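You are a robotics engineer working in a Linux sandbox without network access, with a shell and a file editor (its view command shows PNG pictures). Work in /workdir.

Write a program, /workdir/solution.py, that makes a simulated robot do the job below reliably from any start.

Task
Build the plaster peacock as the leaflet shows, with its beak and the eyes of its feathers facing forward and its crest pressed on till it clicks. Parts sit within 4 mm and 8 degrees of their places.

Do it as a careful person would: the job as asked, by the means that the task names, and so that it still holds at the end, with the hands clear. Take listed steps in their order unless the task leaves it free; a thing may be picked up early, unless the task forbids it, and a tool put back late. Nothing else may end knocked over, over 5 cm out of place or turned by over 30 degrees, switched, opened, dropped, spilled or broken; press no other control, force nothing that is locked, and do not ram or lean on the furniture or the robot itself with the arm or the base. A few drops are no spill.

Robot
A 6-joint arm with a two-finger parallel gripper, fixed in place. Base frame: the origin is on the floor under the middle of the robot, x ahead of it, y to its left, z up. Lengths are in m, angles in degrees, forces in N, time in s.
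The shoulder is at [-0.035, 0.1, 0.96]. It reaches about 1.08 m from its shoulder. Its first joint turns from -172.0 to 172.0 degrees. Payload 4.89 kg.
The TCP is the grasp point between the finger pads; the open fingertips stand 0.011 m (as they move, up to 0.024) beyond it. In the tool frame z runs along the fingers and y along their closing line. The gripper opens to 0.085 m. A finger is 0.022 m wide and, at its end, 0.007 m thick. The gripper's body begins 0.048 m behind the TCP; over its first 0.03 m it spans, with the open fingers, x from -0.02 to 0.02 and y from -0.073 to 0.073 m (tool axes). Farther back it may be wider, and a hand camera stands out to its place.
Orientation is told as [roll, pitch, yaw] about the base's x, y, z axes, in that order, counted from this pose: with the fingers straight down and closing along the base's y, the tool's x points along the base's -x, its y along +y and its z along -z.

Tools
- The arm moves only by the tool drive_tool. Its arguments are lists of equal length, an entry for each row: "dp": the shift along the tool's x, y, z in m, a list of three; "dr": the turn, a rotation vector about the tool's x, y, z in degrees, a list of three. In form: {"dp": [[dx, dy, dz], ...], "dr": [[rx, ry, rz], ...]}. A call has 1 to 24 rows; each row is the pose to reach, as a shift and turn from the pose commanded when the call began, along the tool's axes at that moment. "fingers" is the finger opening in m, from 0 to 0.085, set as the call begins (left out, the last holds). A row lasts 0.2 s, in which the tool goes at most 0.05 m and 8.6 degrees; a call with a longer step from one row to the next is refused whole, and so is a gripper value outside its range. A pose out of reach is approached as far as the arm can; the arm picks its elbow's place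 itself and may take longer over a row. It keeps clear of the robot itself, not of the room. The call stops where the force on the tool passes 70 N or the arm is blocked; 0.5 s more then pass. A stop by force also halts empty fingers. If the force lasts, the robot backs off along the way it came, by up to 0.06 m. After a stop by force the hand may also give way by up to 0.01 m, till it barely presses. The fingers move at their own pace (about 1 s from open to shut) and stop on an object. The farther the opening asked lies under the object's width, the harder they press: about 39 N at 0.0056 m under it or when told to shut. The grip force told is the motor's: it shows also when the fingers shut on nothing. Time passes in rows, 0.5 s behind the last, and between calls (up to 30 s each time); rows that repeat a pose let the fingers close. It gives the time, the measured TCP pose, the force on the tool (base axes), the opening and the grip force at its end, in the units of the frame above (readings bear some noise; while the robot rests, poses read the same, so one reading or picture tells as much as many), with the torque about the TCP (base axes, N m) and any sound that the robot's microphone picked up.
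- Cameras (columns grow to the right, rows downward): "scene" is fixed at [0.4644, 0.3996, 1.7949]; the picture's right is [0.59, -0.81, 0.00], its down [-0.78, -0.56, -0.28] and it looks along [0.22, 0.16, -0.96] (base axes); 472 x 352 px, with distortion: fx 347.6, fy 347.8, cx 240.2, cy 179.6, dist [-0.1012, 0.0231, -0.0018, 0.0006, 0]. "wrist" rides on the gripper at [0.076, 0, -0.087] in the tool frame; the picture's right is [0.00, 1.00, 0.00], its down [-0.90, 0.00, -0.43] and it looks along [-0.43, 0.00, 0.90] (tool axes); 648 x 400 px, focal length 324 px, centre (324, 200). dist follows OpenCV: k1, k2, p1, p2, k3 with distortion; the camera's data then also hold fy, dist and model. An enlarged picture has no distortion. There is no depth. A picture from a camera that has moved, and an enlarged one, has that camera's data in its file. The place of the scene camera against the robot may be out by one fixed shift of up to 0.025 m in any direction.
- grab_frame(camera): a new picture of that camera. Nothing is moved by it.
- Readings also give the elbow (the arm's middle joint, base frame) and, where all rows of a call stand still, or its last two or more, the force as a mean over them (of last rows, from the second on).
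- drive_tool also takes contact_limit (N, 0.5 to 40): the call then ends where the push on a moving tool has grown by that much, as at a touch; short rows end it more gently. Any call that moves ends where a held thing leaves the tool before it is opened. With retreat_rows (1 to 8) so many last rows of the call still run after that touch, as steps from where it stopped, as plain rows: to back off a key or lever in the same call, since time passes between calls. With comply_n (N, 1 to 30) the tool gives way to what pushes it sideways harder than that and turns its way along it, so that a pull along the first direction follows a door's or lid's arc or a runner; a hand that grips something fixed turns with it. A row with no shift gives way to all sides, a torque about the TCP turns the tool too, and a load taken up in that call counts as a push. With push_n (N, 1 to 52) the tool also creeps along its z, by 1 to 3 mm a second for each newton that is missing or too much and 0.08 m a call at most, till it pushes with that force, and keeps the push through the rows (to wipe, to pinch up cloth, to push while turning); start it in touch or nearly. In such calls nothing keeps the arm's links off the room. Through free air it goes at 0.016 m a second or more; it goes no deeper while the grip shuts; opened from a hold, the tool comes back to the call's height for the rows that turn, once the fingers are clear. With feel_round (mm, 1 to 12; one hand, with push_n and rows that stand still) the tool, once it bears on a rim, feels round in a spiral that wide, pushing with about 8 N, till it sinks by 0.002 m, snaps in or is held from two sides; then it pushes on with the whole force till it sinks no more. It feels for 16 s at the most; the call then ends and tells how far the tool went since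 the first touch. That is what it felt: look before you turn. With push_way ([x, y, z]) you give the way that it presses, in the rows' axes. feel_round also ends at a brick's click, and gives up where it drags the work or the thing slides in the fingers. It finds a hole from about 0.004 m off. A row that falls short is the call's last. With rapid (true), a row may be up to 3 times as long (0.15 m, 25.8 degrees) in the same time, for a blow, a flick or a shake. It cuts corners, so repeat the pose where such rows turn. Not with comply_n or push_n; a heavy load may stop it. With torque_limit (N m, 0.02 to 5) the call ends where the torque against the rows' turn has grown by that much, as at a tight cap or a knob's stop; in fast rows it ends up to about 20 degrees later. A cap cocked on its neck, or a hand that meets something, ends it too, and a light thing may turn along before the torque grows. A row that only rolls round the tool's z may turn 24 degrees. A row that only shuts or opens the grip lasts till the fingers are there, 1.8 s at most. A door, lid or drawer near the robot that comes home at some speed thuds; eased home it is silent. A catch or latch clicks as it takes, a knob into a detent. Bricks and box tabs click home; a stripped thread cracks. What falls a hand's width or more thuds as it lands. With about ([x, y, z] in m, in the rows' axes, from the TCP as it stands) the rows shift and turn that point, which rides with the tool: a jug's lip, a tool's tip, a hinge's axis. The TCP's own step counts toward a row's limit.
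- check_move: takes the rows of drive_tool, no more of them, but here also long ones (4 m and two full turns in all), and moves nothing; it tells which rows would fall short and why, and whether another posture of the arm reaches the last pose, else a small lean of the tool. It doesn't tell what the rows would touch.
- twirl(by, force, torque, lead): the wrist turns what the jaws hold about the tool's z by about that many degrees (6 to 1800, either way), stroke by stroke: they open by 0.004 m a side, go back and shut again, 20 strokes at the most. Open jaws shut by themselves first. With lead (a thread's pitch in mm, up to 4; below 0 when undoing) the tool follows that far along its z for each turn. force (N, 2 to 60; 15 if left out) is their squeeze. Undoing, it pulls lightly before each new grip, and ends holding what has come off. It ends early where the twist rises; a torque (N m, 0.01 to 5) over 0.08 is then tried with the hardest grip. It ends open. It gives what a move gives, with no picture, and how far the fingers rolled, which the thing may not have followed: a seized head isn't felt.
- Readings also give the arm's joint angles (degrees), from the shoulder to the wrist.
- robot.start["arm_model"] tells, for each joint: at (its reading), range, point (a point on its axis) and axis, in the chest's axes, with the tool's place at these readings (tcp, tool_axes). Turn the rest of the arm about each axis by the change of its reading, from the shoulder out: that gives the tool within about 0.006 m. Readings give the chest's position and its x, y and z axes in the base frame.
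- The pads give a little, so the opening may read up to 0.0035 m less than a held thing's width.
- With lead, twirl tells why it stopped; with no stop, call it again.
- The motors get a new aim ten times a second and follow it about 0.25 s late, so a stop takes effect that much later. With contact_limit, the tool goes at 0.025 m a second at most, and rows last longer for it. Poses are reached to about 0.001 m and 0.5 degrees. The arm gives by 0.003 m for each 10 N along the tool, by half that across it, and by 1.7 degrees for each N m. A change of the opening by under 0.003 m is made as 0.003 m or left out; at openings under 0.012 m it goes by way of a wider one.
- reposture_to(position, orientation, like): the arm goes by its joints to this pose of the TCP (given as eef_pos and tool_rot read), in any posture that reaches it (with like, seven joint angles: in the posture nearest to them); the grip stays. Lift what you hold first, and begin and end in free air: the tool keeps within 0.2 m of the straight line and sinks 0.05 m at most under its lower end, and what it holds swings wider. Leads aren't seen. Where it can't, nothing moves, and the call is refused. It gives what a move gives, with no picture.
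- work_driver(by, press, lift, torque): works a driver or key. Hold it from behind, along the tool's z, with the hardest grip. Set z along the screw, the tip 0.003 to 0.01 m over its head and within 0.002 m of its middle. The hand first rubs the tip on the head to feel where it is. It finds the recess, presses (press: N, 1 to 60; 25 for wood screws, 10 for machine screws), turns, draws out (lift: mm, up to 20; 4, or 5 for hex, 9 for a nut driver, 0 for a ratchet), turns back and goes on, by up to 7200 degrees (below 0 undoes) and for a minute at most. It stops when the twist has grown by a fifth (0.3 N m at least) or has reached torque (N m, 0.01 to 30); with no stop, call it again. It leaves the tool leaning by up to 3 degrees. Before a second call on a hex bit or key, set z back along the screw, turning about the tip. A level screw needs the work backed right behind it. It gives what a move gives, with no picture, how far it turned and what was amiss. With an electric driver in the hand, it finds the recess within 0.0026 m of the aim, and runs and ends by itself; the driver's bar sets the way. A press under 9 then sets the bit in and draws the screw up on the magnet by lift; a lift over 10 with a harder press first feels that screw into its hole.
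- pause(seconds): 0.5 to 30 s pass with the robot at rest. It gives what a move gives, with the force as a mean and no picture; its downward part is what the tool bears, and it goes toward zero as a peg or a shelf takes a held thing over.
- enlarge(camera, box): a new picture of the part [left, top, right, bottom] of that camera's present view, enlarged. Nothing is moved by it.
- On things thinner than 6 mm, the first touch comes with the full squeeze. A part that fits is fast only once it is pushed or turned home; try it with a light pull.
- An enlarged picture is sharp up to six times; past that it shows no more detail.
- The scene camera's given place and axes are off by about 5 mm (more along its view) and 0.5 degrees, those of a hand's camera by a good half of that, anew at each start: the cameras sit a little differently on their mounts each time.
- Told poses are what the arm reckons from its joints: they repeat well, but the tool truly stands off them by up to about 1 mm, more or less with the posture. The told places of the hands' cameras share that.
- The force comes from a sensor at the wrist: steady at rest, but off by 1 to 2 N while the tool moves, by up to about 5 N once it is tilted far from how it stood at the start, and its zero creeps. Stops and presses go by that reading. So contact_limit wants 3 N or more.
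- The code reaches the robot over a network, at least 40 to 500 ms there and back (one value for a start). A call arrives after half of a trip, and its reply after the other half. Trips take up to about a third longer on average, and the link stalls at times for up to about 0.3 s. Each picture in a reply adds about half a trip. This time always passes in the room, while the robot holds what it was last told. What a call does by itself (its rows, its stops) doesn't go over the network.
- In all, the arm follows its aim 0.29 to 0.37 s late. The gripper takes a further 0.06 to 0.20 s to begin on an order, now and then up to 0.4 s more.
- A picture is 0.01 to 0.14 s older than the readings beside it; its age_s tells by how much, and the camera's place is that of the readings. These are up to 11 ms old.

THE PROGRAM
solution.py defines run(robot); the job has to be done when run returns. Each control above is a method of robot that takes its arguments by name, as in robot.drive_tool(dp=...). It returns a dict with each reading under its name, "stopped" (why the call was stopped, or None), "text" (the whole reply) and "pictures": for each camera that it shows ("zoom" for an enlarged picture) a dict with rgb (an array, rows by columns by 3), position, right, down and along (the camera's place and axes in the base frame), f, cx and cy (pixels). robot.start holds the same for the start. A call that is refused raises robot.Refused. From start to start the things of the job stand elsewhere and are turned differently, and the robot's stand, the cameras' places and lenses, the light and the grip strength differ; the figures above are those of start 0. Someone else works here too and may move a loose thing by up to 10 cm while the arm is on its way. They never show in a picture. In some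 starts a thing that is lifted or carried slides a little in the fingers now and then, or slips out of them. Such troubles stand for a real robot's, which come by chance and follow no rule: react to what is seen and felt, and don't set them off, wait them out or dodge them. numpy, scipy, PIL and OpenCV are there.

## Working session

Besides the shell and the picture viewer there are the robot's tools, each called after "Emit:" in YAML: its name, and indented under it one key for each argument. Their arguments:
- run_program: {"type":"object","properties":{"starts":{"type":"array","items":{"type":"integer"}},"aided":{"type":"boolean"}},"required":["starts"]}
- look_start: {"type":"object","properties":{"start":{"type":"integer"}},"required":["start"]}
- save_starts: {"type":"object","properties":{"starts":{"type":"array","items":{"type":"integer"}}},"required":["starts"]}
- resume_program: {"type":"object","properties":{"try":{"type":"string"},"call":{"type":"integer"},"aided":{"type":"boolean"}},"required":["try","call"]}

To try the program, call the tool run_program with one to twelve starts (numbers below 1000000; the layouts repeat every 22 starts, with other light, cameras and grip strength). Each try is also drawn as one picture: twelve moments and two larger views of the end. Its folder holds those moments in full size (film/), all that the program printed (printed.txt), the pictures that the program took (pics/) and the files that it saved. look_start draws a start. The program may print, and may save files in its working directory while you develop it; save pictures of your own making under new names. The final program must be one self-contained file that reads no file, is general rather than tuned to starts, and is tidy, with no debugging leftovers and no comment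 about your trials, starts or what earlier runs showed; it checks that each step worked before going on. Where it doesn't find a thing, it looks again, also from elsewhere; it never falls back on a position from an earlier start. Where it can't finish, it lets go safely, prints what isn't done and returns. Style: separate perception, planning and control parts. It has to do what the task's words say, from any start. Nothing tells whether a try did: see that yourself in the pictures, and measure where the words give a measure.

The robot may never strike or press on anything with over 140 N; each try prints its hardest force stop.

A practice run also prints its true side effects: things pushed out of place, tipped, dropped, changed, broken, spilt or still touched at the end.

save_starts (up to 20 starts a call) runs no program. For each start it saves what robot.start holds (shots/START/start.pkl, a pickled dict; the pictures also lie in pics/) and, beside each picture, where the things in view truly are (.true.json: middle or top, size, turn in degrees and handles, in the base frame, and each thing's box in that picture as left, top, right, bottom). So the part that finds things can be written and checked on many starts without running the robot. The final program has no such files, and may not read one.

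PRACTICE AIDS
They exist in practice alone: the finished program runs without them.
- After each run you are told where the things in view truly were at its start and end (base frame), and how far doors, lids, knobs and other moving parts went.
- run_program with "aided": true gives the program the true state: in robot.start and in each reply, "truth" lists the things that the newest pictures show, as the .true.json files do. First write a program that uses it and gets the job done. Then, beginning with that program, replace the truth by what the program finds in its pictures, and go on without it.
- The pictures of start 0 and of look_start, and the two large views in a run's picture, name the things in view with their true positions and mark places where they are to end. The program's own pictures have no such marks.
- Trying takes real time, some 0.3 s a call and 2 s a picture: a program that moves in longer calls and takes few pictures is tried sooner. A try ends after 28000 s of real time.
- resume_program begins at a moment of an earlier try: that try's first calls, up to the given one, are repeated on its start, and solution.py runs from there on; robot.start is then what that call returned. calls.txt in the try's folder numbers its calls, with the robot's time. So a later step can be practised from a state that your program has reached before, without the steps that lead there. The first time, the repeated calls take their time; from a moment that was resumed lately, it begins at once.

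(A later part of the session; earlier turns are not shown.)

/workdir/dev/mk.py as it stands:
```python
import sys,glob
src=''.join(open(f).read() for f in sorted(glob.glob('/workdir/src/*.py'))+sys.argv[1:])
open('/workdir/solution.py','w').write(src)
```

```bash
cd /workdir && cat src/a_geometry.py src/b_kit.py
```

```text
"""Builds the plaster peacock: feathers from the outside in, then body, neck and crest.

Lengths are in metres and angles in degrees; a pose is a 4 x 4 matrix.
Parts of the program: geometry, the kit, perception, planning, control, the job.
"""
import contextlib
import copy
import functools
import itertools
import math
from collections import namedtuple

import cv2
import numpy as np
from scipy.optimize import least_squares
from scipy.sparse import coo_matrix
from scipy.sparse.csgraph import dijkstra
from scipy.spatial import ConvexHull, cKDTree
from scipy.spatial.transform import Rotation

MM = 0.001
UP = np.array([0.0, 0.0, 1.0])


class Trouble(Exception):
    """A step did not work; the job may try it again."""


class NoWay(Trouble):
    """The planner found no way to a pose; nothing has moved."""


# ============================================================================
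# Geometry
# ============================================================================

def rigid(rotation=None, position=(0, 0, 0)):
    pose = np.eye(4)
    if rotation is not None:
        pose[:3, :3] = rotation
    pose[:3, 3] = position
    return pose


def shift(x=0.0, y=0.0, z=0.0):
    return rigid(position=(x, y, z))


def turn(axis, degrees):
    """A turn about the axis 'x', 'y' or 'z'."""
    i, j = {"x": (1, 2), "y": (2, 0), "z": (0, 1)}[axis]
    c, s = math.cos(math.radians(degrees)), math.sin(math.radians(degrees))
    pose = np.eye(4)
    pose[i, i], pose[i, j], pose[j, i], pose[j, j] = c, -s, s, c
    return pose


def standing(x, y, z, yaw):
    return shift(x, y, z) @ turn("z", yaw)


def twist(step):
    """The pose of a shift step[:3] and a rotation vector step[3:]."""
    return rigid(cv2.Rodrigues(np.radians(np.array(step[3:], float)))[0], step[:3])


def untwist(pose):
    return np.r_[pose[:3, 3], Rotation.from_matrix(pose[:3, :3]).as_rotvec(degrees=True)]


def inverse(pose):
    return rigid(pose[:3, :3].T, -pose[:3, :3].T @ pose[:3, 3])


def moved(pose, points):
    return np.asarray(points) @ pose[:3, :3].T + pose[:3, 3]


def unit(vectors):
    return vectors / np.linalg.norm(vectors, axis=-1, keepdims=True)


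def gap(a, b):
    """Distance and angle between two poses."""
    step = untwist(inverse(a) @ b)
    return np.linalg.norm(step[:3]), np.linalg.norm(step[3:])


def between(a, b, share):
    return a @ twist(untwist(inverse(a) @ b) * share)


def heading(vector):
    return np.degrees(np.arctan2(vector[1], vector[0]))


def lean(vector):
    """Angle of a unit vector from straight up."""
    return np.degrees(np.arccos(np.clip(vector[2], -1, 1)))


def onto(a, b):
    """The shortest turn that takes the direction a to the direction b."""
    return rigid(Rotation.align_vectors([b], [a])[0].as_matrix())


def thinned(points, spacing):
    return points[np.sort(np.unique(np.floor(points / spacing), axis=0, return_index=True)[1])]


def box_corners(low, high):
    return np.array(list(itertools.product(*zip(low, high))), float)


def ring(rx, ry, z, y=0.0, count=24, power=2.0):
    """Points of a level ellipse (or a squarer oval) about the z axis."""
    a = np.linspace(0, 2 * np.pi, count, endpoint=False)
    c, s = np.cos(a), np.sin(a)
    scale = (abs(c) ** power + abs(s) ** power) ** (-1 / power)
    return np.c_[rx * c * scale, y + ry * s * scale, np.full(count, z)]


def ovoid(radii, centre, low, high, count=32):
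    """Points of an ellipsoid that is cut off flat at two heights."""
    ends = np.arcsin(np.clip((np.array([low, high]) - centre[2]) / radii[2], -0.995, 0.995))
    return np.vstack([ring(radii[0] * np.cos(a), radii[1] * np.cos(a), radii[2] * np.sin(a), count=count)
                      for a in np.linspace(*ends, count // 2 - 2)]) + centre


def slab(outline, front, back):
    """An outline in x and z, drawn out along y."""
    return np.array([(x, y, z) for x, z in np.asarray(outline)[:, :2] for y in (front, back)])


class Piece:
    """A convex solid of one paint, given by points in millimetres.

    `traced` says that its outline is looked for in pictures, and `slack` how rough that outline is.
    """

    def __init__(self, paint, points, traced=True, slack=0.0):
        hull = ConvexHull(np.asarray(points) * MM)
        self.paint, self.traced, self.slack = paint, traced, slack
        self.points, self.triangles = hull.points[hull.vertices], hull.points[hull.simplices]
        self.planes = hull.equations[np.unique(hull.equations.round(7), axis=0, return_index=True)[1]]
        self.centre = (self.points.min(0) + self.points.max(0)) / 2
        self.radius = np.linalg.norm(self.points - self.centre, axis=1).max()

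    def surface(self, spacing):
        """Points that lie at most about `spacing` apart all over the solid."""
        a, b, c = self.triangles.transpose(1, 0, 2)
        areas = np.linalg.norm(np.cross(b - a, c - a), axis=1) / 2
        count, chance = int(8 * areas.sum() / spacing ** 2) + 1, np.random.default_rng(0)
        picks = self.triangles[chance.choice(len(areas), count, p=areas / areas.sum())]
        return (picks * chance.dirichlet((1, 1, 1), count)[:, :, None]).sum(1)

    def edge_on(self, eye):
        """Whether it is a mere print, and seen too much from the side."""
        gaps = abs(self.planes[:, :3] @ self.centre + self.planes[:, 3])
        return gaps.min() < 0.1 * MM and abs(self.planes[gaps.argmin(), :3] @ unit(eye - self.centre)) < 0.15

    def ray_depths(self, origin, rays):
        """How far each unit ray runs till it enters the solid; infinite where it misses."""
        depths = np.full(len(rays), np.inf)
        to_centre = self.centre - origin
        near = np.flatnonzero(to_centre @ to_centre - (rays @ to_centre) ** 2 < self.radius ** 2)
        if len(near):
            rate = rays[near] @ self.planes[:, :3].T
            at = -(self.planes[:, :3] @ origin + self.planes[:, 3]) / np.where(rate == 0, 1e-12, rate)
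            enters = np.where(rate < 0, at, -np.inf).max(1)
            leaves = np.where(rate >= 0, at, np.inf).min(1)
            depths[near] = np.where((enters < leaves) & (enters > 0), enters, np.inf)
        return depths


# ============================================================================
# The kit and the hand: shapes in millimetres, the front toward -y and z up
# ============================================================================

# Where the pads can close on a thing: the middle, the closing line, the spots (tool x
# and z) where the middle may lie on the pads, and how much worse it is than the best way.
Pinch = namedtuple("Pinch", "middle line spots cost")


class Kind:
    """The shape of a thing, the paint that it is known by, and the ways to pinch it.

    `foot` is its height over the table when it stands; `pegged` says that it ends in a peg.
    """

    def __init__(self, name, paint, pieces, pinches=(), spacing=3 * MM, foot=0.0, pegged=False, turned=False):
        self.name, self.paint, self.pieces, self.pinches = name, paint, pieces, pinches
        self.spacing, self.foot, self.pegged, self.turned = spacing, foot, pegged, turned
        self.points = np.vstack([piece.points for piece in pieces])
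        self.corners = box_corners(self.points.min(0), self.points.max(0))
        self.centre = self.corners.mean(0)
        self.radius = np.linalg.norm(self.points - self.centre, axis=1).max()

    def skin(self):
        surfaces = [piece.surface(self.spacing) for piece in self.pieces]
        return thinned(np.vstack([self.points] + surfaces), self.spacing)

    def painted_centre(self):
        return np.vstack([piece.surface(self.spacing) for piece in self.pieces if piece.paint == self.paint]).mean(0)

    def painted_area(self):
        """The area that its paint covers in a picture, as a mean over all sides."""
        return ConvexHull(np.vstack([piece.points for piece in self.pieces if piece.paint == self.paint])).area / 4

    def rests(self):
        """The poses in which it can rest on a table at height zero, upright first."""
        facets, weight = ConvexHull(self.points).equations, self.painted_centre
        heights = -(facets[:, :3] @ weight + facets[:, 3])
        downs = [-UP]
        for index in np.argsort(heights)[:(heights < 1.3 * heights.min()).sum()]:
            down = facets[index, :3]
            overhang = (facets[:, :3] @ (weight + heights[index] * down) + facets[:, 3]).max()
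            known = any(abs(down[2] - other[2]) < 0.3 if self.turned else down @ other > 0.7 for other in downs)
            if overhang < 0.01 * MM and not known:
                downs.append(down)
        return [shift(z=self.foot)] + [self.laid(onto(down, -UP), 0.0) for down in downs[1:]]

    def laid(self, pose, level):
        """The pose raised or lowered till the thing touches a table."""
        return shift(z=level - moved(pose, self.points)[:, 2].min()) @ pose

    def spun(self, pose):
        """The poses that look the same as this one."""
        return [pose @ turn("z", angle) for angle in range(0, 360, 15)] if self.turned else [pose]


class Thing:
    """Something on the table or in the hand; `seat` tells where it is plugged in, if it is."""

    def __init__(self, kind, pose):
        self.kind, self.pose, self.seat = kind, pose, None

    @property
    def middle(self):
        return moved(self.pose, self.kind.centre)

    def home(self):
        """The pose at the bottom of its seat."""
        return min(self.kind.spun(self.seat.pose), key=lambda pose: gap(pose, self.pose)[1])

    def window(self, margin=10 * MM):
        """The corners of a box round it."""
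        return moved(self.pose, box_corners(self.kind.corners[0] - margin, self.kind.corners[-1] + margin))

    def __str__(self):
        return f"{self.kind.paint} feather" if self.kind.name == "feather" else self.kind.name


FAN = shift(0, 42 * MM, 34 * MM)
FAN_RADIUS, SOCKET_STEP = 62, 20
SOCKET_DEPTH, BLOCK_DEPTH = 24 * MM, 20 * MM
BLOCK_SOCKETS = [shift(x * MM, 0, 10 * MM) for x in (-90, -30, 30, 90)]


def make_plinth():
    def arc(radius, low, high, count):
        angles = np.radians(np.linspace(low, high, count))
        return np.c_[radius * np.cos(angles), 34 + radius * np.sin(angles)]

    foot = np.r_[arc(FAN_RADIUS, 0, 22.5, 7), [(FAN_RADIUS, 23)]]
    pieces = [Piece("teal", np.r_[slab(arc(FAN_RADIUS, 22.5, 157.5, 37), 32, 52),
                                  slab(arc(FAN_RADIUS - 1, 22.5, 157.5, 37), 31, 53)]),
              Piece("teal", slab(np.r_[foot, foot * (-1, 1)], 31, 53), traced=False),
              Piece("white", np.vstack([ring(rx, ry, z, count=48, power=3) for rx, ry, z in
                                        ((105, 78, 0), (105.2, 78.2, 13), (100.2, 73, 23))]), slack=1.7 * MM),
              Piece("white", box_corners((-5, -23, 23), (5, -1, 33)), traced=False)]
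    mouth = slab([(-4.3, FAN_RADIUS - 0.11), (0, FAN_RADIUS + 0.05), (4.3, FAN_RADIUS - 0.11)], -4.3, 4.3)
    for k in range(-3, 4):
        pieces.append(Piece("dark", moved(shift(0, 42, 34) @ turn("y", k * SOCKET_STEP), mouth)))
    for x, z in arc(54, 10, 170, 17):
        pieces.append(Piece("gold", slab(ring(2.75, 2.75, 0, z, 12) + (x, 0, 0), 30.6, 30.7)))
    pinches = [Pinch((0, 42, 80), (0, 1, 0), [(0, 0)], 0), Pinch((0, -12, 29), (1, 0, 0), [(0, 21), (6, 21.5)], 1)]
    return Kind("plinth", "teal", pieces, pinches, 5 * MM)


def make_feather(paint):
    half = [(4.5, 30), (17.5, 74), (19.1, 82), (20.4, 90), (20.15, 98), (17.7, 108), (11.7, 116), (3.6, 120)]
    rim = [(side * x, z) for x, z in half for side in (-1, 1)]
    face = [(side * (x - 0.8), z - 0.8 * (z > 100)) for x, z in half for side in (-1, 1)]
    pieces = [Piece(paint, np.r_[slab(rim, -3.2, 3.2), slab(face, -4, 4)]),
              Piece(paint, box_corners((-4, -4, 0), (4, 4, 30)))]
    for shade, rx, rz, z, y in (("white", 14.5, 18, 94.7, -4.4), ("teal", 11.4, 14.4, 93.6, -4.5),
                                ("dark", 6.3, 7.7, 92.6, -4.65)):
        pieces.append(Piece(shade, slab(ring(rx, rz, 0, z), y - 0.02, y)))
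    pinches = [Pinch((0, 0, 94), (0, 1, 0), [(0, 0), (0, 12)], 0),
               Pinch((0, 0, 93), (1, 0, 0), [(0, 20), (9.3, 20.3), (-9.3, 20.3)], 2)]
    return Kind("feather", paint, pieces, pinches, foot=10 * MM, pegged=True)


def make_body():
    pieces = [Piece("blue", ovoid((24.7, 36.7, 27.35), (0, 0, 20.2), 0, 43)),
              Piece("dark", box_corners((-5.37, -16.37, 43), (5.37, -5.63, 43.03))),
              Piece("dark", box_corners((-5.4, -11.4, -0.03), (5.4, 11.4, 0)))]
    for side, (x, y, z, ry, rz) in itertools.product((-1, 1), (
            (19.5, -0.4, 32.4, 19.3, 5.75), (21.8, 3.4, 26.3, 18.4, 5.5), (22.1, 7.8, 19.9, 16.4, 5))):
        pieces.append(Piece("green", ovoid((3.4, ry, rz), (side * x, y, z), 0, 43, 16), traced=False))
    pinches = [Pinch((0, 0, 22), (turn("z", yaw) @ turn("y", roll))[:3, 0], [(0, 10)], np.hypot(yaw, roll) / 15)
               for yaw in (0, -15, 15) for roll in (0, -15, 15)]
    return Kind("body", "blue", pieces, pinches + [Pinch((0, 0, 21), (0, 1, 0), [(0, 6)], 3)])


def make_neck():
    rings = [ring(r, r, z, y, 16) for z, r, y in ((17.6, 9.25, 0), (26, 10.6, -0.2), (36, 9.55, -3.1),
                                                  (46, 8.05, -3), (56, 7.1, -0.45), (68, 6.75, 2.3))]
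    pieces = [Piece("blue", np.r_[lower, upper]) for lower, upper in zip(rings, rings[1:])]
    pieces += [Piece("blue", ovoid((8.85, 11.35, 9.5), (0, -0.95, 74.2), 0, 81.2, 24)),
               Piece("white", box_corners((-4.9, -4.9, 0), (4.9, 4.9, 17.6))),
               Piece("white", np.vstack([ring(r, r, z, count=12) for r, z in ((3, 81.2), (3, 87.5), (2, 88.5))])),
               Piece("yellow", np.r_[slab(ring(3.75, 3.75, 0, 73.3, 12), -11, -11),
                                     slab(ring(0.5, 0.5, 0, 70.8, 6), -22.5, -22.5)])]
    pinches = [Pinch((0, -1, 74), (1, 0, 0), [(0, 4), (0, 14)], 0)]
    pinches += [Pinch((0, -2.5, z), turn("z", roll)[:3, 0], [(0, 17), (6.5, 19.5), (-6.5, 19.5)], 1)
                for z in (31, 40) for roll in (0, 34, 79, 101, 146)]
    return Kind("neck", "blue", pieces, pinches, pegged=True)


def make_crest():
    pieces = [Piece("gold", np.r_[ring(6.9, 6.9, 0), ring(6.9, 6.9, 7.7)]),
              Piece("gold", np.r_[ring(6.9, 6.9, 7.7), ring(8.95, 8.95, 16), ring(7.1, 7.1, 19)]),
              Piece("dark", np.r_[ring(3.2, 3.2, -0.03, count=12), ring(3.2, 3.2, 0, count=12)])]
    pinches = [Pinch((0, 0, 14), (1, 0, 0), [(0, 13), (0, 17), (7, 20), (-7, 20)], 0)]
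    return Kind("crest", "gold", pieces, pinches, turned=True)


def make_block():
    pieces = [Piece("wood", box_corners((-120, -35, 29.9), (120, 35, 30)), slack=MM),
              Piece("side", box_corners((-120, -35, 0), (120, 35, 29.9)), traced=False)]
    for x in (socket[0, 3] / MM for socket in BLOCK_SOCKETS):
        pieces.append(Piece("dark", box_corners((x - 4.5, -4.5, 30), (x + 4.5, 4.5, 30.03))))
    return Kind("block", "wood", pieces, spacing=6 * MM)


def make_leaflet():
    board = [(x, y + thickness, z) for x in (-210, 210) for y, z in ((0, 0), (135, 265)) for thickness in (0, 3)]
    stand = box_corners((-210, 3, 0), (210, 193, 3))
    pieces = [Piece("white", board, slack=2 * MM), Piece("white", stand, traced=False)]
    return Kind("leaflet", "white", pieces, spacing=10 * MM)


PLINTH, BODY, NECK, CREST = make_plinth(), make_body(), make_neck(), make_crest()
BLOCK, LEAFLET = make_block(), make_leaflet()
GREEN, YELLOW, PINK, PURPLE = (make_feather(paint) for paint in ("green", "yellow", "pink", "purple"))


def fan_socket(number):
    return FAN @ turn("y", number * SOCKET_STEP) @ shift(z=FAN_RADIUS * MM - SOCKET_DEPTH)


# A step of the leaflet: what goes on what, where, and how far it slides in.
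Step = namedtuple("Step", "kind host places depth")
STEPS = [Step(GREEN, PLINTH, [fan_socket(-3), fan_socket(3)], SOCKET_DEPTH),
         Step(YELLOW, PLINTH, [fan_socket(-2), fan_socket(2)], SOCKET_DEPTH),
         Step(PINK, PLINTH, [fan_socket(-1), fan_socket(1)], SOCKET_DEPTH),
         Step(PURPLE, PLINTH, [fan_socket(0)], SOCKET_DEPTH),
         Step(BODY, PLINTH, [shift(0, -12 * MM, 23 * MM)], 10 * MM),
         Step(NECK, BODY, [shift(0, -11 * MM, 25.4 * MM)], 17.6 * MM),
         Step(CREST, NECK, [shift(z=81.2 * MM)], 7.3 * MM)]


class Seat:
    """A place on a host where a part is plugged in along its own z."""

    def __init__(self, host, place, depth):
        self.host, self.place, self.depth = host, place, depth

    @property
    def pose(self):
        return self.host.pose @ self.place


WIDEST = 85 * MM
CAMERA = rigid((turn("y", -25.52) @ turn("z", 90))[:3, :3], (76 * MM, 0, -87 * MM))


def fingertip(opening):
    """How far the fingertips stand beyond the TCP."""
    return 24 * MM - 0.93 * (57 * MM - math.sqrt((57 * MM) ** 2 - (opening / 2 - 5 * MM) ** 2))


@functools.lru_cache(maxsize=None)
def hand_boxes(opening):
    """The low and high corners of boxes round the hand in the tool frame, the two pads first."""
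    half, tip = opening / 2 / MM, fingertip(opening) / MM
    fingers = [((-11, half, tip - 38), (11, half + 8, tip)),
               ((-14, half + 4, tip - 46), (14, half + 16, tip - 22)),
               ((-20, half + 2, tip - 72), (20, min(half + 35, 75), tip - 42))]
    boxes = [box for (x0, y0, z0), (x1, y1, z1) in fingers
             for box in (((x0, y0, z0), (x1, y1, z1)), ((x0, -y1, z0), (x1, -y0, z1)))]
    boxes += [((-20, -73, -82), (20, 73, -47)), ((-38, -46, -142), (38, 46, -64)), ((-65, -25, -136), (-37, 25, -84)),
              ((57, -23, -111), (106, 23, -64)), ((30, -23, -126), (70, 23, -90)), ((-47, -47, -200), (47, 47, -142))]
    return np.array(boxes).transpose(1, 0, 2) * MM


@functools.lru_cache(maxsize=None)
def hand_kind(opening):
    """The parts of the hand that its camera can see."""
    low, high = hand_boxes(opening)[:, :8] / MM
    return Kind("hand", "hand", [Piece("hand", box_corners(a, b)) for a, b in zip(low, high)])
```

```bash
cd /workdir && cat src/e_control.py src/f_rig.py src/g_scout.py src/i_job.py
```

```text
# ============================================================================
# Control: the arm, the fingers and the hand's camera
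# ============================================================================

HOLDING = 4.0


class Arm:
    """Moves the tool. Rows are counted from the measured pose, so each call also takes up what the last one lacked."""

    def __init__(self, robot):
        self.robot, self.correction, self.clicked = robot, np.eye(4), False
        self.note(robot.start)
        self.mount = inverse(self.pose) @ told_camera(robot.start["pictures"]["wrist"])

    def note(self, reply):
        axes = Rotation.from_euler("xyz", reply["tool_rot"], degrees=True).as_matrix() * (-1, 1, -1)
        self.pose, self.width = rigid(axes, reply["eef_pos"]), reply["gripper_width"]
        self.squeeze, self.force = reply["finger_force"], np.array(reply.get("mean force", reply["force"]))
        self.clicked |= "click" in reply["text"]
        return reply["stopped"]

    def follow(self, poses, **options):
        """Runs through the poses, a row for each; returns why it was stopped, or None."""
        for first in range(0, len(poses), 22):
            steps = np.array([untwist(inverse(self.pose) @ pose) for pose in poses[first:first + 22]])
            try:
                stopped = self.note(self.robot.drive_tool(dp=steps[:, :3].tolist(), dr=steps[:, 3:].tolist(), **options))
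            except self.robot.Refused as refusal:
                raise Trouble(f"a move was refused: {refusal}") from refusal
            if stopped:
                return stopped
        return None

    def line(self, goal, stride=15 * MM, **options):
        far, angle = gap(self.pose, goal)
        count = int(max(far / stride, angle / 4)) + 1
        return self.follow([between(self.pose, goal, row / count) for row in range(1, count + 1)] + [goal], **options)

    def sweep(self, postures, **options):
        """Goes by the joints through the postures, halting at each."""
        for posture in postures:
            start = joints_for(self.pose, 30)
            if abs(posture - start).max() < 0.5:
                continue
            rows = joint_rows(start, posture, 36 * MM)
            rows = [(start + rows[0]) / 2, *rows[:-1], posture - (rows[0] - start) / 3, posture, posture]
            stopped = self.follow([tool_at(joints) for joints in rows], **options)
            if stopped or gap(self.pose, tool_at(posture))[0] > 10 * MM:
                raise Trouble(f"the arm was held up: {stopped or 'it fell short'}")

    def fingers(self, opening):
        self.note(self.robot.drive_tool(dp=[[0, 0, 0]] * 2, dr=[[0, 0, 0]] * 2, fingers=opening))

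    def picture(self, points=None, box=(0, 0, 648, 400)):
        """A picture of the hand's camera, enlarged to the points if some are given."""
        if points is not None:
            local = moved(inverse(self.pose @ self.mount @ self.correction), points)
            flat = np.clip((324, 200) + 324 * local[:, :2] / np.maximum(local[:, 2:], 0.02), 0, (648, 400))
            half = np.clip(((np.ptp(flat, axis=0) + 12) / (648, 400)).max(), 1 / 6, 1) * np.array([324, 200])
            middle = np.clip((flat.min(0) + flat.max(0)) / 2, half, (648, 400) - half)
            box = (*(middle - half), *(middle + half))
        data = self.robot.enlarge(camera="wrist", box=[int(round(edge)) for edge in box])["pictures"]["zoom"]
        hand = Thing(hand_kind(round(self.width, 3)), self.pose)
        return Picture(data, self.pose @ self.mount, self.correction, hand)


class Rig:
    """The arm among the things, and the thing that it holds."""

    def __init__(self, robot):
        self.arm, self.world = Arm(robot), World()
        self.held = self.grip = None

    def track(self):
        """Moves the held thing along with the tool; it is given up for lost when the pads press on nothing."""
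        if self.held and self.arm.squeeze < HOLDING:
            lost, self.held = self.held, None
            self.world.things.remove(lost)
            raise Trouble(f"the {lost} has slipped out of the fingers")
        if self.held:
            self.held.pose = self.arm.pose @ inverse(self.grip.tool)

    def go(self, tool, opening=None):
        """Travels to a pose on a free path; empty fingers may take a new opening on the way."""
        load = self.held and (self.held.kind, inverse(self.grip.tool))
        room = Room(self.world.without(self.held), self.world.level)
        postures = plan_path(room, self.arm.pose, tool, max(opening or 0, self.arm.width), load)
        if opening and abs(opening - self.arm.width) > 3 * MM:
            self.arm.fingers(opening)
        try:
            self.arm.sweep(postures)
        finally:
            self.track()

    def nose(self, tool, stride, limit):
        """Goes straight to a pose; tells whether it touched something with `limit` newtons on the way."""
        touched = self.arm.line(tool, stride, contact_limit=limit)
        self.track()
        return bool(touched)

    def look(self, points=None):
        return self.arm.picture(points)

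    def views(self, poses):
        """Goes to each of the poses that it can get to."""
        for pose in poses:
            try:
                self.go(pose, None if self.held else WIDEST)
            except NoWay:
                continue
            yield pose


# ============================================================================
# The job: looking for things
# ============================================================================

WANTED = {kind: len(step.places) for kind in (PINK, PURPLE, YELLOW, GREEN, BODY, NECK, CREST)
          for step in STEPS if step.kind is kind}
SURE, SEEN = 0.72, 0.45


class Scout:
    """Takes the hand's camera round and keeps the world up to date."""

    def __init__(self, rig):
        self.rig, self.world, self.azimuth = rig, rig.world, 0.0

    def first_look(self, scene):
        """Finds the plinth, the table and the leaflet, beginning in the direction that the scene camera watches."""
        world = self.world
        world.level = SHOULDER[2] - 0.22
        middle = Picture(scene, told_camera(scene)).on_level(np.array(scene["rgb"].shape[1::-1]) / 2, world.level)
        plinth, pictures = self.search_plinth(heading(middle - SHOULDER))
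        world.things, world.level = [plinth], plinth.pose[2, 3]
        self.azimuth = heading(plinth.middle - SHOULDER)
        leaflet = find_leaflet(world, pictures, map_table(world, pictures))
        if not leaflet:
            pictures += self.overview(self.azimuth + 8)
            leaflet = find_leaflet(world, pictures, map_table(world, pictures))
        world.things += [leaflet] if leaflet else []
        self.rig.arm.correction = calibrate(plinth, self.fan_pictures(5), world.things)
        world.level = plinth.pose[2, 3]

    def overview(self, azimuth):
        return [self.rig.look() for _ in self.rig.views(overviews(azimuth, self.world.level))]

    def search_plinth(self, azimuth):
        for offset in (0, 10, 45, -45, 90, -90):
            pictures = self.overview(azimuth + offset)
            plinth = find_plinth(pictures)
            if plinth:
                return plinth, pictures
        raise Trouble("the plinth is not to be seen")

    def fan_pictures(self, count):
        fan = moved(self.world.one_of(PLINTH).pose, PLINTH.painted_centre)
        window = fan + box_corners([-0.05] * 3, [0.05] * 3)
        return [self.rig.look(window) for _ in itertools.islice(self.rig.views(calibration_views(fan)), count)]

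    def refit(self, thing, pictures, reaches, spread):
        """Corrects the pose of something that stands on the table, if the pictures show it near there."""
        before = thing.pose
        thing.pose = thing.kind.laid(before, self.world.level) if before[2, 2] < 0.9 else standing(
            *before[:2, 3], self.world.level + thing.kind.foot, heading(before[:, 0]))
        match = on_table(thing, pictures, self.world.things, np.array(reaches) * MM, spread * MM)
        thing.pose, after = before, thing.pose
        if match.share > SEEN:
            self.world.put(thing, after)
        return match

    def locate_plinth(self):
        world, plinth = self.world, self.world.one_of(PLINTH)
        if self.refit(plinth, self.fan_pictures(2), (14, 8, 5, 3, 1.5, 1), 15).share < 0.6:
            world.put(plinth, self.search_plinth(self.azimuth)[0].pose)
            if self.refit(plinth, self.fan_pictures(2), (10, 6, 3, 1.5, 1), 15).share < SEEN:
                raise Trouble("the plinth's place is unclear")

    def missing(self):
        return [kind for kind, count in WANTED.items() if len(self.world.all_of(kind)) < count]

    def survey(self):
        """Finds all loose parts anew, and the drying blocks under the feathers."""
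        world, rig, pictures = self.world, self.rig, []
        poses = [*overviews(self.azimuth, world.level)][::-1] + [*close_views(self.azimuth, world.level)]
        for _ in rig.views(poses):
            pictures.append(rig.look())
            if len(pictures) == 1:
                world.things = [thing for thing in world.things if thing.kind not in WANTED or thing is rig.held
                                or world.built_in(thing)]
            for kind in self.missing():
                for point in sightings(pictures[-1], kind, world)[:4]:
                    thing = kind in self.missing() and self.examine(kind, point)
                    world.things += [thing] if thing else []
            if len(pictures) >= 3 and not self.missing():
                break
        for block in world.all_of(BLOCK):
            if self.refit(block, pictures[:3], (8, 4, 3), 8).share < 0.55:
                world.things.remove(block)
        seat_in_blocks(world, pictures, rig.held)
        map_table(world, pictures)

    def examine(self, kind, point):
        """The thing of this kind that a closer picture shows round a point, or None."""
        closer = self.rig.look(point + box_corners([-kind.radius] * 3, [kind.radius] * 3))
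        thing, score = recognise(kind, closer, point, self.world.level, self.world.things)
        return thing if score > SURE else None

    def glance(self, picture):
        """Looks for small parts that have been moved near the hand; tells whether there are any."""
        world, changed = self.world, False
        for thing in world.without(self.rig.held):
            if thing.kind in (BODY, NECK, CREST) and not thing.seat:
                for point in sightings(picture, thing.kind, world)[:2]:
                    found = (np.linalg.norm((point - self.rig.arm.pose[:3, 3])[:2]) < 0.2
                             and self.examine(thing.kind, point))
                    if found and np.linalg.norm(found.middle - thing.middle) > 4 * MM:
                        print(f"The {thing} has been moved.")
                        thing.pose, changed = found.pose, True
                        break
        return changed

    def confirm(self, thing, picture):
        """Corrects the pose of a thing from a near picture, which has to show it about there."""
        if thing.seat:
            before = thing.pose
            match = fit_seated(thing, [picture], self.world.things, [(inverse(thing.home()) @ before)[2, 3]])
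            thing.pose, after = before, thing.pose
            self.world.put(thing, after)
        elif thing.kind in WANTED:
            match = self.refit(thing, [picture], (6, 3, 1.5, 1, 0.6), 5)
        else:
            match = self.refit(thing, [picture], (4, 2, 1, 0.6), 1)
        if match.share < SEEN and match.expected > 30:
            raise Trouble(f"the {thing} is not where it was")

    def gauge(self, picture, firm=False):
        """Finds how the held thing sits between the pads."""
        rig, tool = self.rig, self.rig.arm.pose
        match = fit_held(rig.held, tool @ rig.grip.touch, picture, self.world.things, firm)
        if match.share < SEEN:
            rig.track()
            raise Trouble(f"the {rig.held} is hard to make out in the fingers")
        rig.grip = rig.grip.with_tool(inverse(rig.held.pose) @ tool)

    def inspect(self):
        """Looks the build over. Parts that are gone are forgotten, and those that sit badly count as not done."""
        world, plinth = self.world, self.world.one_of(PLINTH)
        riders = world.riders(plinth)
        if not riders:
            return
        window = np.vstack([thing.window() for thing in riders] + [moved(plinth.pose, PLINTH.pieces[0].points)])
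        pictures = [self.rig.look(window) for _ in itertools.islice(self.rig.views(inspection_views(plinth)), 2)]
        if not pictures or self.refit(plinth, pictures, (4, 2, 1, 1), 3).share < SEEN:
            raise Trouble("the plinth is not where it was")
        for thing in riders:
            if thing in world.things:
                self.judge(thing, pictures)

    def judge(self, thing, pictures):
        world, seat, tried = self.world, thing.seat, []
        yaws = {"feather": (0, 180), "body": (0, 180), "neck": (0, 90, 180, 270), "crest": (0,)}[thing.kind.name]
        for yaw in yaws:
            thing.seat = Seat(seat.host, seat.place @ turn("z", yaw), seat.depth) if yaw else seat
            match = fit_seated(thing, pictures, world.things, np.linspace(0, seat.depth, 4)[:1 if yaw else 4])
            shown = np.mean([Patch(picture, thing.kind, thing.middle, world.without(thing)).agreement(thing.pose)
                             for picture in pictures])
            tried.append((match.share + shown - 0.05 * bool(yaw), match, thing.seat, thing.pose))
        _, match, thing.seat, thing.pose = max(tried, key=lambda result: result[0])
        off = np.linalg.norm(thing.middle - moved(thing.home(), thing.kind.centre))
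        if match.share < SEEN:
            print(f"The {thing} is no longer in its seat.")
            world.things = world.without(thing, *world.riders(thing))
        elif thing.seat is not seat or off > 3.3 * MM or lean(thing.home()[:3, :3].T @ thing.pose[:3, 2]) > 6.5:
            print(f"The {thing} does not sit right.")
            thing.seat = Seat(seat.host, thing.seat.place.copy(), seat.depth)


# ============================================================================
# The job: the leaflet's steps
# ============================================================================

@contextlib.contextmanager
def reported():
    try:
        yield
    except Trouble as trouble:
        print(f"Trouble: {trouble}.")


class Job:
    """Does what the state of the build calls for next; after any trouble it looks at everything anew."""

    MOST_ACTIONS, MOST_TROUBLES = 90, 14

    def __init__(self, robot):
        self.scene, self.rig = robot.start["pictures"]["scene"], Rig(robot)
        self.world, self.scout = self.rig.world, Scout(self.rig)
        self.hands = Hands(self.rig, self.scout)
        self.site_ready, self.clearing = False, None

    def build(self):
        """Tells whether the peacock stands finished and has been looked over."""
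        troubles, informed = 0, False
        for _ in range(self.MOST_ACTIONS):
            try:
                if not informed:
                    self.take_stock()
                    informed = True
                if self.world.open_steps():
                    self.advance(self.world.open_steps()[0])
                    continue
                if not self.rig.arm.clicked:
                    self.hands.press(self.world.one_of(CREST))
                self.scout.inspect()
                if not self.world.open_steps():
                    return True
                informed = not self.scout.missing()
            except Trouble as trouble:
                print(f"Trouble: {trouble}.")
                troubles, informed = troubles + 1, False
                if troubles > self.MOST_TROUBLES:
                    break
        return False

    def take_stock(self):
        if self.world.one_of(PLINTH):
            self.scout.locate_plinth()
            self.scout.inspect()
        else:
            self.scout.first_look(self.scene)
        self.scout.survey()
        self.site_ready = False

    def advance(self, step):
        """Does one thing toward a step."""
        world, held = self.world, self.rig.held
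        seats = [Seat(world.one_of(step.host), place, step.depth) for place in world.open_places(step)]
        keep_free = peacock_at(world.one_of(PLINTH).pose)
        if held and (held.kind is not step.kind or self.clearing):
            self.hands.put((), self.clearing or keep_free)
            self.clearing = None
        elif held:
            self.hands.put([seat for seat in seats if world.vacant(seat.pose)], keep_free)
        elif not self.site_ready:
            self.prepare_site()
        else:
            self.fetch(step, seats, keep_free)

    def prepare_site(self):
        """Slides the plinth to where the arm reaches all its seats, after clearing away what is in the way."""
        slide = plan_slide(self.world)
        stranded = not slide and stranded_parts(self.world)
        if stranded:
            self.clear_away(stranded, peacock_at(self.world.one_of(PLINTH).pose))
        elif not slide:
            self.site_ready = True
        elif slide.blockers:
            self.clear_away(slide.blockers, [Thing(PLINTH, pose) for pose in slide.poses] + peacock_at(slide.poses[-1]))
        else:
            self.hands.slide_plinth(slide.grip, slide.poses)

    def clear_away(self, blockers, keep_free):
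        movable = [thing for thing in blockers if Transfer(self.world, thing, (), keep_free).pick()]
        self.hands.take((movable or blockers)[0], (), keep_free)
        self.clearing = keep_free

    def fetch(self, step, seats, keep_free):
        """Takes up the best part for a step, or else something that keeps the hand from it."""
        world, spares = self.world, self.world.spares(step)
        if not spares:
            raise Trouble(f"no {Thing(step.kind, None)} is to be seen")
        for thing in spares:
            if world.riders(thing):
                return self.clear_away(world.riders(thing)[-1:], keep_free)
        choices = []
        for thing in spares:
            vacant = [seat for seat in seats if world.vacant(seat.pose, thing)]
            pick = Transfer(world, thing, vacant, keep_free).pick(self.hands.failed_grips)
            choices += [((-pick.detours, pick.merit), thing, vacant)] if pick else []
        if choices:
            _, thing, vacant = max(choices, key=lambda choice: choice[0])
            return self.hands.take(thing, vacant, keep_free)
        blockers = blockers_of(world, spares[0], seats, keep_free)
        if not blockers:
            raise NoWay(f"there is no way to bring the {spares[0]} to its place")
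        return self.clear_away(blockers, keep_free + spares)

    def withdraw(self):
        """Puts down what is still held and takes the hand up and away."""
        for way in (lambda: self.hands.put((), []), self.hands.lay_down, self.hands.lay_down):
            with reported():
                if self.rig.held:
                    way()
        with reported():
            next(self.rig.views(overviews(self.scout.azimuth, self.world.level)), None)


def run(robot):
    job = Job(robot)
    done = job.build()
    job.withdraw()
    left = [str(Thing(step.kind, None)) for step in job.world.open_steps()]
    print("The peacock is built." if done else f"Not done: {', '.join(left) or 'the last check'}.")
```

```bash
cd /workdir && grep -n -B12 -A25 "heard" runs/020_start6/debug.txt | cut -c1-200; cat runs/020_start6/printed.txt; cat dev/debug.py; cat dev/res.py
```

```text
139- 813 c270   close_on crest cost 0.10 tool [ 0.2  0.  31.  -0.  -0.  90. ] w 18.7/17.6 sq 19
140- 818 c272     #[94] fit_held crest 0.89/149 [ 0.4  0.4  1.4 -2.6 -0.   0. ]  TRUE [-0.7  0.  -1.7] tilt 1/2.6
141- 818 c272 PUT crest 1
142- 834 c277     #[96] fit_held crest 0.68/149 [ 0.1  0.5  0.9 -0.1 -0.2 -0. ]  TRUE [-0.7 -0.7 -3.2] tilt 1/1.9
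143- 834 c277     #[95] fit_seated neck 0.93/44 [-0.6 -0.3  3.   0.   0.9 -0.5]  TRUE [-0.   1.6 -4.1] tilt 0/0.8
144- 838 c278     nose 4 False off [ 0.   0.1 14.3 -0.1  0.   0.3] F [-0.1  0.1  0.3] sq 18
145- 841 c279     #[97] fit_held crest 0.66/157 [ 0.   0.1  0.2 -0.6 -0.1 -0. ]  TRUE [-0.2 -0.9 -3.1] tilt 2/1.6
146- 841 c279     #[97] fit_seated neck 1.00/25 [-0.4  0.   1.8  0.   0.7 -0.3]  TRUE [-0.1  1.3 -2.9] tilt 0/0.8
147- 844 c280     nose 4 False off [-0.5 -0.1 10.1 -0.3 -0.1  0. ] F [ 0.2 -0.2 -0.1] sq 18
148- 850 c281     nose 5 True off [-0.3 -0.3  1.6  0.2 -0.   0. ] F [0.1 0.1 1.2] sq 19
149- 856 c282     nose push_home 8 touched; short by [  0.9   0.3 -13.9   0.    0.    0. ] F [-0.1  0.5  1.4]
150- 863 c283     nose push_home 12 touched; short by [  1.2  -0.4 -13.7   0.   -0.2   0. ] F [-0.5  0.2  1.5]
151: 888 c285       SAYS ['heard: snap']
152- 901 c286 TROUBLE the crest did not click
153- 911 c287     nose 12 False off [ 0.1  0.1 24.8  0.2  0.2  0. ] F [ 0.4  0.2 -0.3] sq 17
154- 911 c287 STOCK
155- 923 c291     #[98, 99] on_table plinth 0.71/220 [-0.9  0.6  0.2 -0.2  0.  -1.4]  TRUE [-0.  -0.5 -0.6] tilt 0/0.2
156- 938 c295     #[100, 101] on_table plinth 0.80/274 [ 0.4  0.5 -0.3 -0.3 -0.1 -0.1]  TRUE [-0.3 -1.   0. ] tilt 0/0.3
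157- 938 c295     #[100, 101] fit_seated pink feather 0.85/167 [-0.6 -0.3  2.3  1.5  2.9  0. ]  TRUE [-0.3  0.5 -1.4] tilt 23/22.8
158- 938 c295     #[100, 101] fit_seated pink feather 0.74/92 [ 0.7  0.5  1.7 -0.8 -3.  -0.6]  TRUE [ 0.3  0.6 -0.8] tilt 23/22.9
159- 939 c295     #[100, 101] fit_seated pink feather 0.79/224 [ 0.2 -1.   1.7  0.7 -2.8 -0.3]  TRUE [ 0.6  1.1 -0.7] tilt 23/22.9
160- 939 c295     #[100, 101] fit_seated pink feather 0.68/121 [-0.2  0.9  1.8 -0.9  2.8 -0. ]  TRUE [-0.6 -0.4 -0.9] tilt 23/22.9
161- 939 c295     #[100, 101] fit_seated purple feather 0.06/214 [ 1.   0.7 -0.2  4.7 -0.6  3.8]  TRUE [0.  3.5 0.4] tilt 0/4.4
162- 939 c295     #[100, 101] fit_seated purple feather 0.10/108 [-0.2 -1.2 -1.2 -6.3 -0.3  1.1]  TRUE [ 0.1 -4.3  1.3] tilt 0/6.0
163- 939 c295     #[100, 101] fit_seated yellow feather 0.98/343 [-0.5 -0.1  1.1 -0.1  3.  -1.2]  TRUE [-0.1 -0.5 -0.2] tilt 43/42.8
164- 940 c295     #[100, 101] fit_seated yellow feather 0.97/161 [ 0.6  0.2  0.9  0.5 -3.2 -1.7]  TRUE [ 0.2  1.5 -0. ] tilt 43/43.1
165- 940 c295     #[100, 101] fit_seated yellow feather 0.99/356 [ 0.8 -0.1  1.1  0.  -3.1  1.3]  TRUE [ 0.7 -0.4 -0.5] tilt 43/43.3
166- 940 c295     #[100, 101] fit_seated yellow feather 0.98/166 [-0.6 -0.1  1.   0.1  3.1  2.5]  TRUE [-0.8  1.4 -0.4] tilt 43/43.2
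167- 940 c295     #[100, 101] fit_seated green feather 0.99/357 [ 0.4  0.3  1.1  0.7 -3.   0.9]  TRUE [ 0.8 -0.4 -0.9] tilt 63/63.1
168- 941 c295     #[100, 101] fit_seated green feather 0.97/161 [-0.3 -0.4  1.  -0.8  3.   0.6]  TRUE [-0.7  1.1 -0.7] tilt 63/63.1
169- 941 c295     #[100, 101] fit_seated green feather 0.99/355 [-0.6 -0.1  1.2 -0.2  3.1 -0.7]  TRUE [-0.1 -0.1 -0.6] tilt 63/63.0
170- 941 c295     #[100, 101] fit_seated green feather 0.99/158 [ 0.6  0.2  1.2  0.6 -3.3 -1.2]  TRUE [ 0.2  1.  -0.6] tilt 63/63.2
171- 941 c295     #[100, 101] fit_seated body 0.91/124 [ 0.8 -0.3 -0.9  1.2 -0.6  1.9]  TRUE [ 0.1 -0.2  0.4] tilt 0/1.1
172- 941 c295     #[100, 101] fit_seated body 0.72/130 [-0.7  0.3 -1.  -0.8  0.4  2. ]  TRUE [-0.1  0.3  0.5] tilt 0/0.7
173- 942 c295     #[100, 101] fit_seated neck 0.09/166 [ 1.7  2.6  6.8  2.4 -1.5  2.4]  TRUE [-51.4 -47.4 128. ] tilt 24/3.9
174- 942 c295     #[100, 101] fit_seated neck 0.11/174 [-0.3 -0.4  6.2 -0.6 -0.  -1.2]  TRUE [-60.7  55.3 125.3] tilt 24/1.5
175- 942 c295     #[100, 101] fit_seated neck 0.09/160 [-0.1 -0.7  5.3 -0.3  0.9 -0.8]  TRUE [ 48.4  66.7 126.7] tilt 24/1.9
176- 942 c295     #[100, 101] fit_seated neck 0.10/176 [ 1.7 -0.2  5.3  0.2 -1.8  1.8]  TRUE [ 62.2 -46.6 124. ] tilt 24/1.3
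Trouble: the crest did not click.
The pink feather does not sit right.
The pink feather does not sit right.
The purple feather is no longer in its seat.
The neck is no longer in its seat.
Trouble: the arm was held up: it fell short.
The pink feather does not sit right.
The yellow feather does not sit right.
The green feather does not sit right.
Trouble: the crest is hard to make out in the fingers.
Trouble: the crest is hard to make out in the fingers.
Not done: green feather, yellow feather, pink feather, purple feather, neck, crest.


import pickle as _pk,time as _tm,sys as _sys,traceback as _tb
np.set_printoptions(precision=1,suppress=True,linewidth=200)
SC=np.array([1e3]*3+[1]*3);LOG=[];RIGS=[];T0=_tm.time();REC=[];CALLS=[0]
def D(*a): print('%4.0f c%d'%(_tm.time()-T0,CALLS[0]),*a,file=open('debug.txt','a'))
def wrap(owner,name):
    def deco(f):
        old=getattr(owner,name) if owner else globals()[name]
        new=lambda *a,**k: f(old,*a,**k)
        setattr(owner,name,new) if owner else globals().__setitem__(name,new)
    return deco
def caller(n=3): return _sys._getframe(n).f_code.co_name
@wrap(Rig,'__init__')
def _(old,s,robot):
    class R:
        start=robot.start;Refused=robot.Refused
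        def __getattr__(_,n): return getattr(robot,n)
        def enlarge(_,**k):
            r=robot.enlarge(**k);TRUTH.append(r.get('truth'));return r
    old(s,R());RIGS.append(s)
TRUTH=[]
def terr(t,i):
    T=TRUTH[i]
    if not T: return ''
    T=T.get('things',T) if isinstance(T,dict) else T
    if isinstance(T,dict): T=[x for v in T.values() for x in (v['things'] if isinstance(v,dict) else v)]
    c=[x for x in T if t.kind.name in x['name']]
    if not c: return ''
    x=min(c,key=lambda x:np.linalg.norm(x['centre']-t.middle))
    return f" TRUE {(x['centre']-t.middle)@t.pose[:3,:3]*1e3} tilt {x['tilt']}/{lean(t.pose[:3,2]):.1f}"

@wrap(Rig,'look')
def _(old,s,points=None):
    p=old(s,points);CALLS[0]+=1
    LOG.append((caller(),cv2.imencode('.png',(p.rgb*255+.5).astype(np.uint8))[1],p.camera,p.f,p.centre,s.arm.pose,s.arm.width,[(str(t),t.pose) for t in s.world.things],p.told));p.index=len(LOG)-1
    return p
@wrap(Arm,'note')
def _(old,s,reply):
    if not hasattr(s,'pose'): return old(s,reply)
    CALLS[0]+=1
    extra=[l for l in reply['text'].split('\n') if l and not l.startswith(('clock','eef','tool','joint','elbow','chest','ft_','force','gripper','finger','mean force'))]
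    extra=[l for l in extra if any(w in l.lower() for w in ('sound','click','thud','crack','left','short','hear','block'))]
    if 'press' in [f.name for f in _tb.extract_stack()]: D(reply['text'].replace('\n','|')[:600],[k for k in reply if 'sou' in k])
    if extra: D('      SAYS',[l[:140] for l in extra])
    return old(s,reply)
@wrap(None,'recognise')
def _(old,kind,picture,point,level,others):
    t,sc=old(kind,picture,point,level,others);REC.append((picture.index,str(t),point,level,[(str(o),o.pose) for o in others]))
    if sc<.8 and sc>.55 or t.pose[2,2]<.9 and sc>.55: D(f'  #{picture.index} recognise {t} {sc:.2f} at {t.middle*1e3} yaw {heading(t.pose[:,0]):.0f} up {t.pose[2,2]:.2f}')
    return t,sc
def fitlog(name,pics):
    @wrap(None,name)
    def _(old,t,*a,**k):
        p0=t.pose;m=old(t,*a,**k);pp=a[pics];pp=pp if isinstance(pp,list) else [pp]
        for p in pp: LOG[p.index]=LOG[p.index][:7]+([(str(o),o.pose) for o in RIGS[0].world.things],)+LOG[p.index][8:]
        ref=t.home() if name=='fit_seated' else p0
        if caller() not in('refine','seat_in_blocks'): D(f'    #{[p.index for p in pp]} {name} {t} {m.share:.2f}/{m.expected}',untwist(inverse(ref)@t.pose)*SC,terr(t,pp[-1].index))
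        return m
fitlog('on_table',0);fitlog('fit_seated',0);fitlog('fit_held',1)
@wrap(Rig,'nose')
def _(old,s,tool,stride,limit):
    r=old(s,tool,stride,limit);f=_sys._getframe(2)
    if 'seat' in f.f_locals and s.held:
        h=f.f_locals['seat'].pose@f.f_locals['spin'];D('    nose',limit,r,'off',untwist(inverse(h)@s.held.pose)*SC,'F',s.arm.force@h[:3,:3],'sq %.0f'%s.arm.squeeze)
    elif r: D('    nose',caller(),limit,'touched; short by',untwist(inverse(tool)@s.arm.pose)*SC,'F',s.arm.force)
    return r
@wrap(Hands,'close_on')
def _(old,s,t,g):
    try: old(s,t,g)
    finally: D('  close_on',t,'cost %.2f'%g.cost,'tool',untwist(g.tool@turn('x',180))*SC,'w %.1f/%.1f'%(s.arm.width*1e3,g.width*1e3),'sq %.0f'%s.arm.squeeze)
@wrap(Hands,'take')
def _(old,s,t,seats,k): D('TAKE',t,len(seats),t.middle*1e3);old(s,t,seats,k)
@wrap(Hands,'put')
def _(old,s,seats,k): D('PUT',s.rig.held,len(seats));old(s,seats,k)
@wrap(Hands,'slide_plinth')
def _(old,s,g,poses): D('SLIDE',untwist(poses[0])*SC,untwist(poses[-1])*SC);old(s,g,poses)
@wrap(Job,'take_stock')
def _(old,s): D('STOCK');old(s);D('  missing',[k.paint for k in s.scout.missing()],'blocks',len(s.world.all_of(BLOCK)),'corr',untwist(s.rig.arm.correction)*SC)
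@wrap(Trouble,'__init__')
def _(old,s,*a):
    old(s,*a)
    if caller()!='plan_path': D('TROUBLE',*a)
@wrap(None,'run')
def _(old,robot):
    try: old(robot)
    finally:
        w=RIGS[0].world;D('END')
        _pk.dump(TRUTH,open('truth.pkl','wb'));_pk.dump(LOG,open('log.pkl','wb'));_pk.dump((REC,[(str(t),t.pose) for t in w.things],w.level,np.packbits(w.table.usable),np.packbits(w.table.outline),RIGS[0].arm.correction),open('world.pkl','wb'))
Job.MOST_TROUBLES=2
STATES={};PLACES=[p for st in STEPS for p in st.places]
@wrap(Job,'advance')
def _(old,s,step):
    w=s.world
    if not s.rig.held:
        ix=lambda p:next((i for i,q in enumerate(PLACES) if q is p),p)
        STATES[CALLS[0]]=([(str(t),t.pose,t.seat and (w.things.index(t.seat.host) if t.seat.host in w.things else -1,ix(t.seat.place),t.seat.depth)) for t in w.things],w.level,np.packbits(w.table.usable),np.packbits(w.table.outline),s.rig.arm.correction,s.rig.arm.mount,s.scout.azimuth,s.site_ready)
        _pk.dump(STATES,open('states.pkl','wb'))
    old(s,step)
# python dev/res.py RUN CALL [extra files]: builds a solution that goes on from the saved state
import sys,pickle,zlib,base64,os
S=pickle.load(open(f'/workdir/runs/{sys.argv[1]}/states.pkl','rb'))
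if len(sys.argv)<3: print(list(S));sys.exit()
c=int(sys.argv[2]);b=base64.b64encode(zlib.compress(pickle.dumps(S[c]))).decode()
open('/tmp/res.py','w').write(f'''
import zlib,base64
_S=_pk.loads(zlib.decompress(base64.b64decode("{b}")));CALLS[0]={c}
_K=dict(plinth=PLINTH,body=BODY,neck=NECK,crest=CREST,block=BLOCK,leaflet=LEAFLET,green=GREEN,yellow=YELLOW,pink=PINK,purple=PURPLE)
@wrap(Job,'__init__')
def _(old,s,robot):
    class R:
        start=dict(robot.start);Refused=robot.Refused
        def __getattr__(_,n): return getattr(robot,n)
    R.start['pictures']=dict(scene=None,wrist=dict(right=[1,0,0],down=[0,1,0],along=[0,0,1],position=[0,0,0]))
    old(s,R());w=s.world
    things,w.level,us,ol,s.rig.arm.correction,s.rig.arm.mount,s.scout.azimuth,s.site_ready=_S
    w.things=[Thing(_K[n.split()[0]],p) for n,p,_ in things]
    for t,(_,_,q) in zip(w.things,things):
        if q: t.seat=Seat(w.things[q[0]],PLACES[q[1]] if isinstance(q[1],int) else q[1],q[2])
    sh=w.table.usable.shape;w.table.usable,w.table.outline=(np.unpackbits(a)[:sh[0]*sh[1]].reshape(sh)>0 for a in (us,ol))
_first=[1]
@wrap(Job,'take_stock')
def _(old,s):
    if not(_first and _first.pop()): old(s)
''')
os.system('python /workdir/dev/mk.py /workdir/dev/debug.py /tmp/res.py '+' '.join(sys.argv[3:]))
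```

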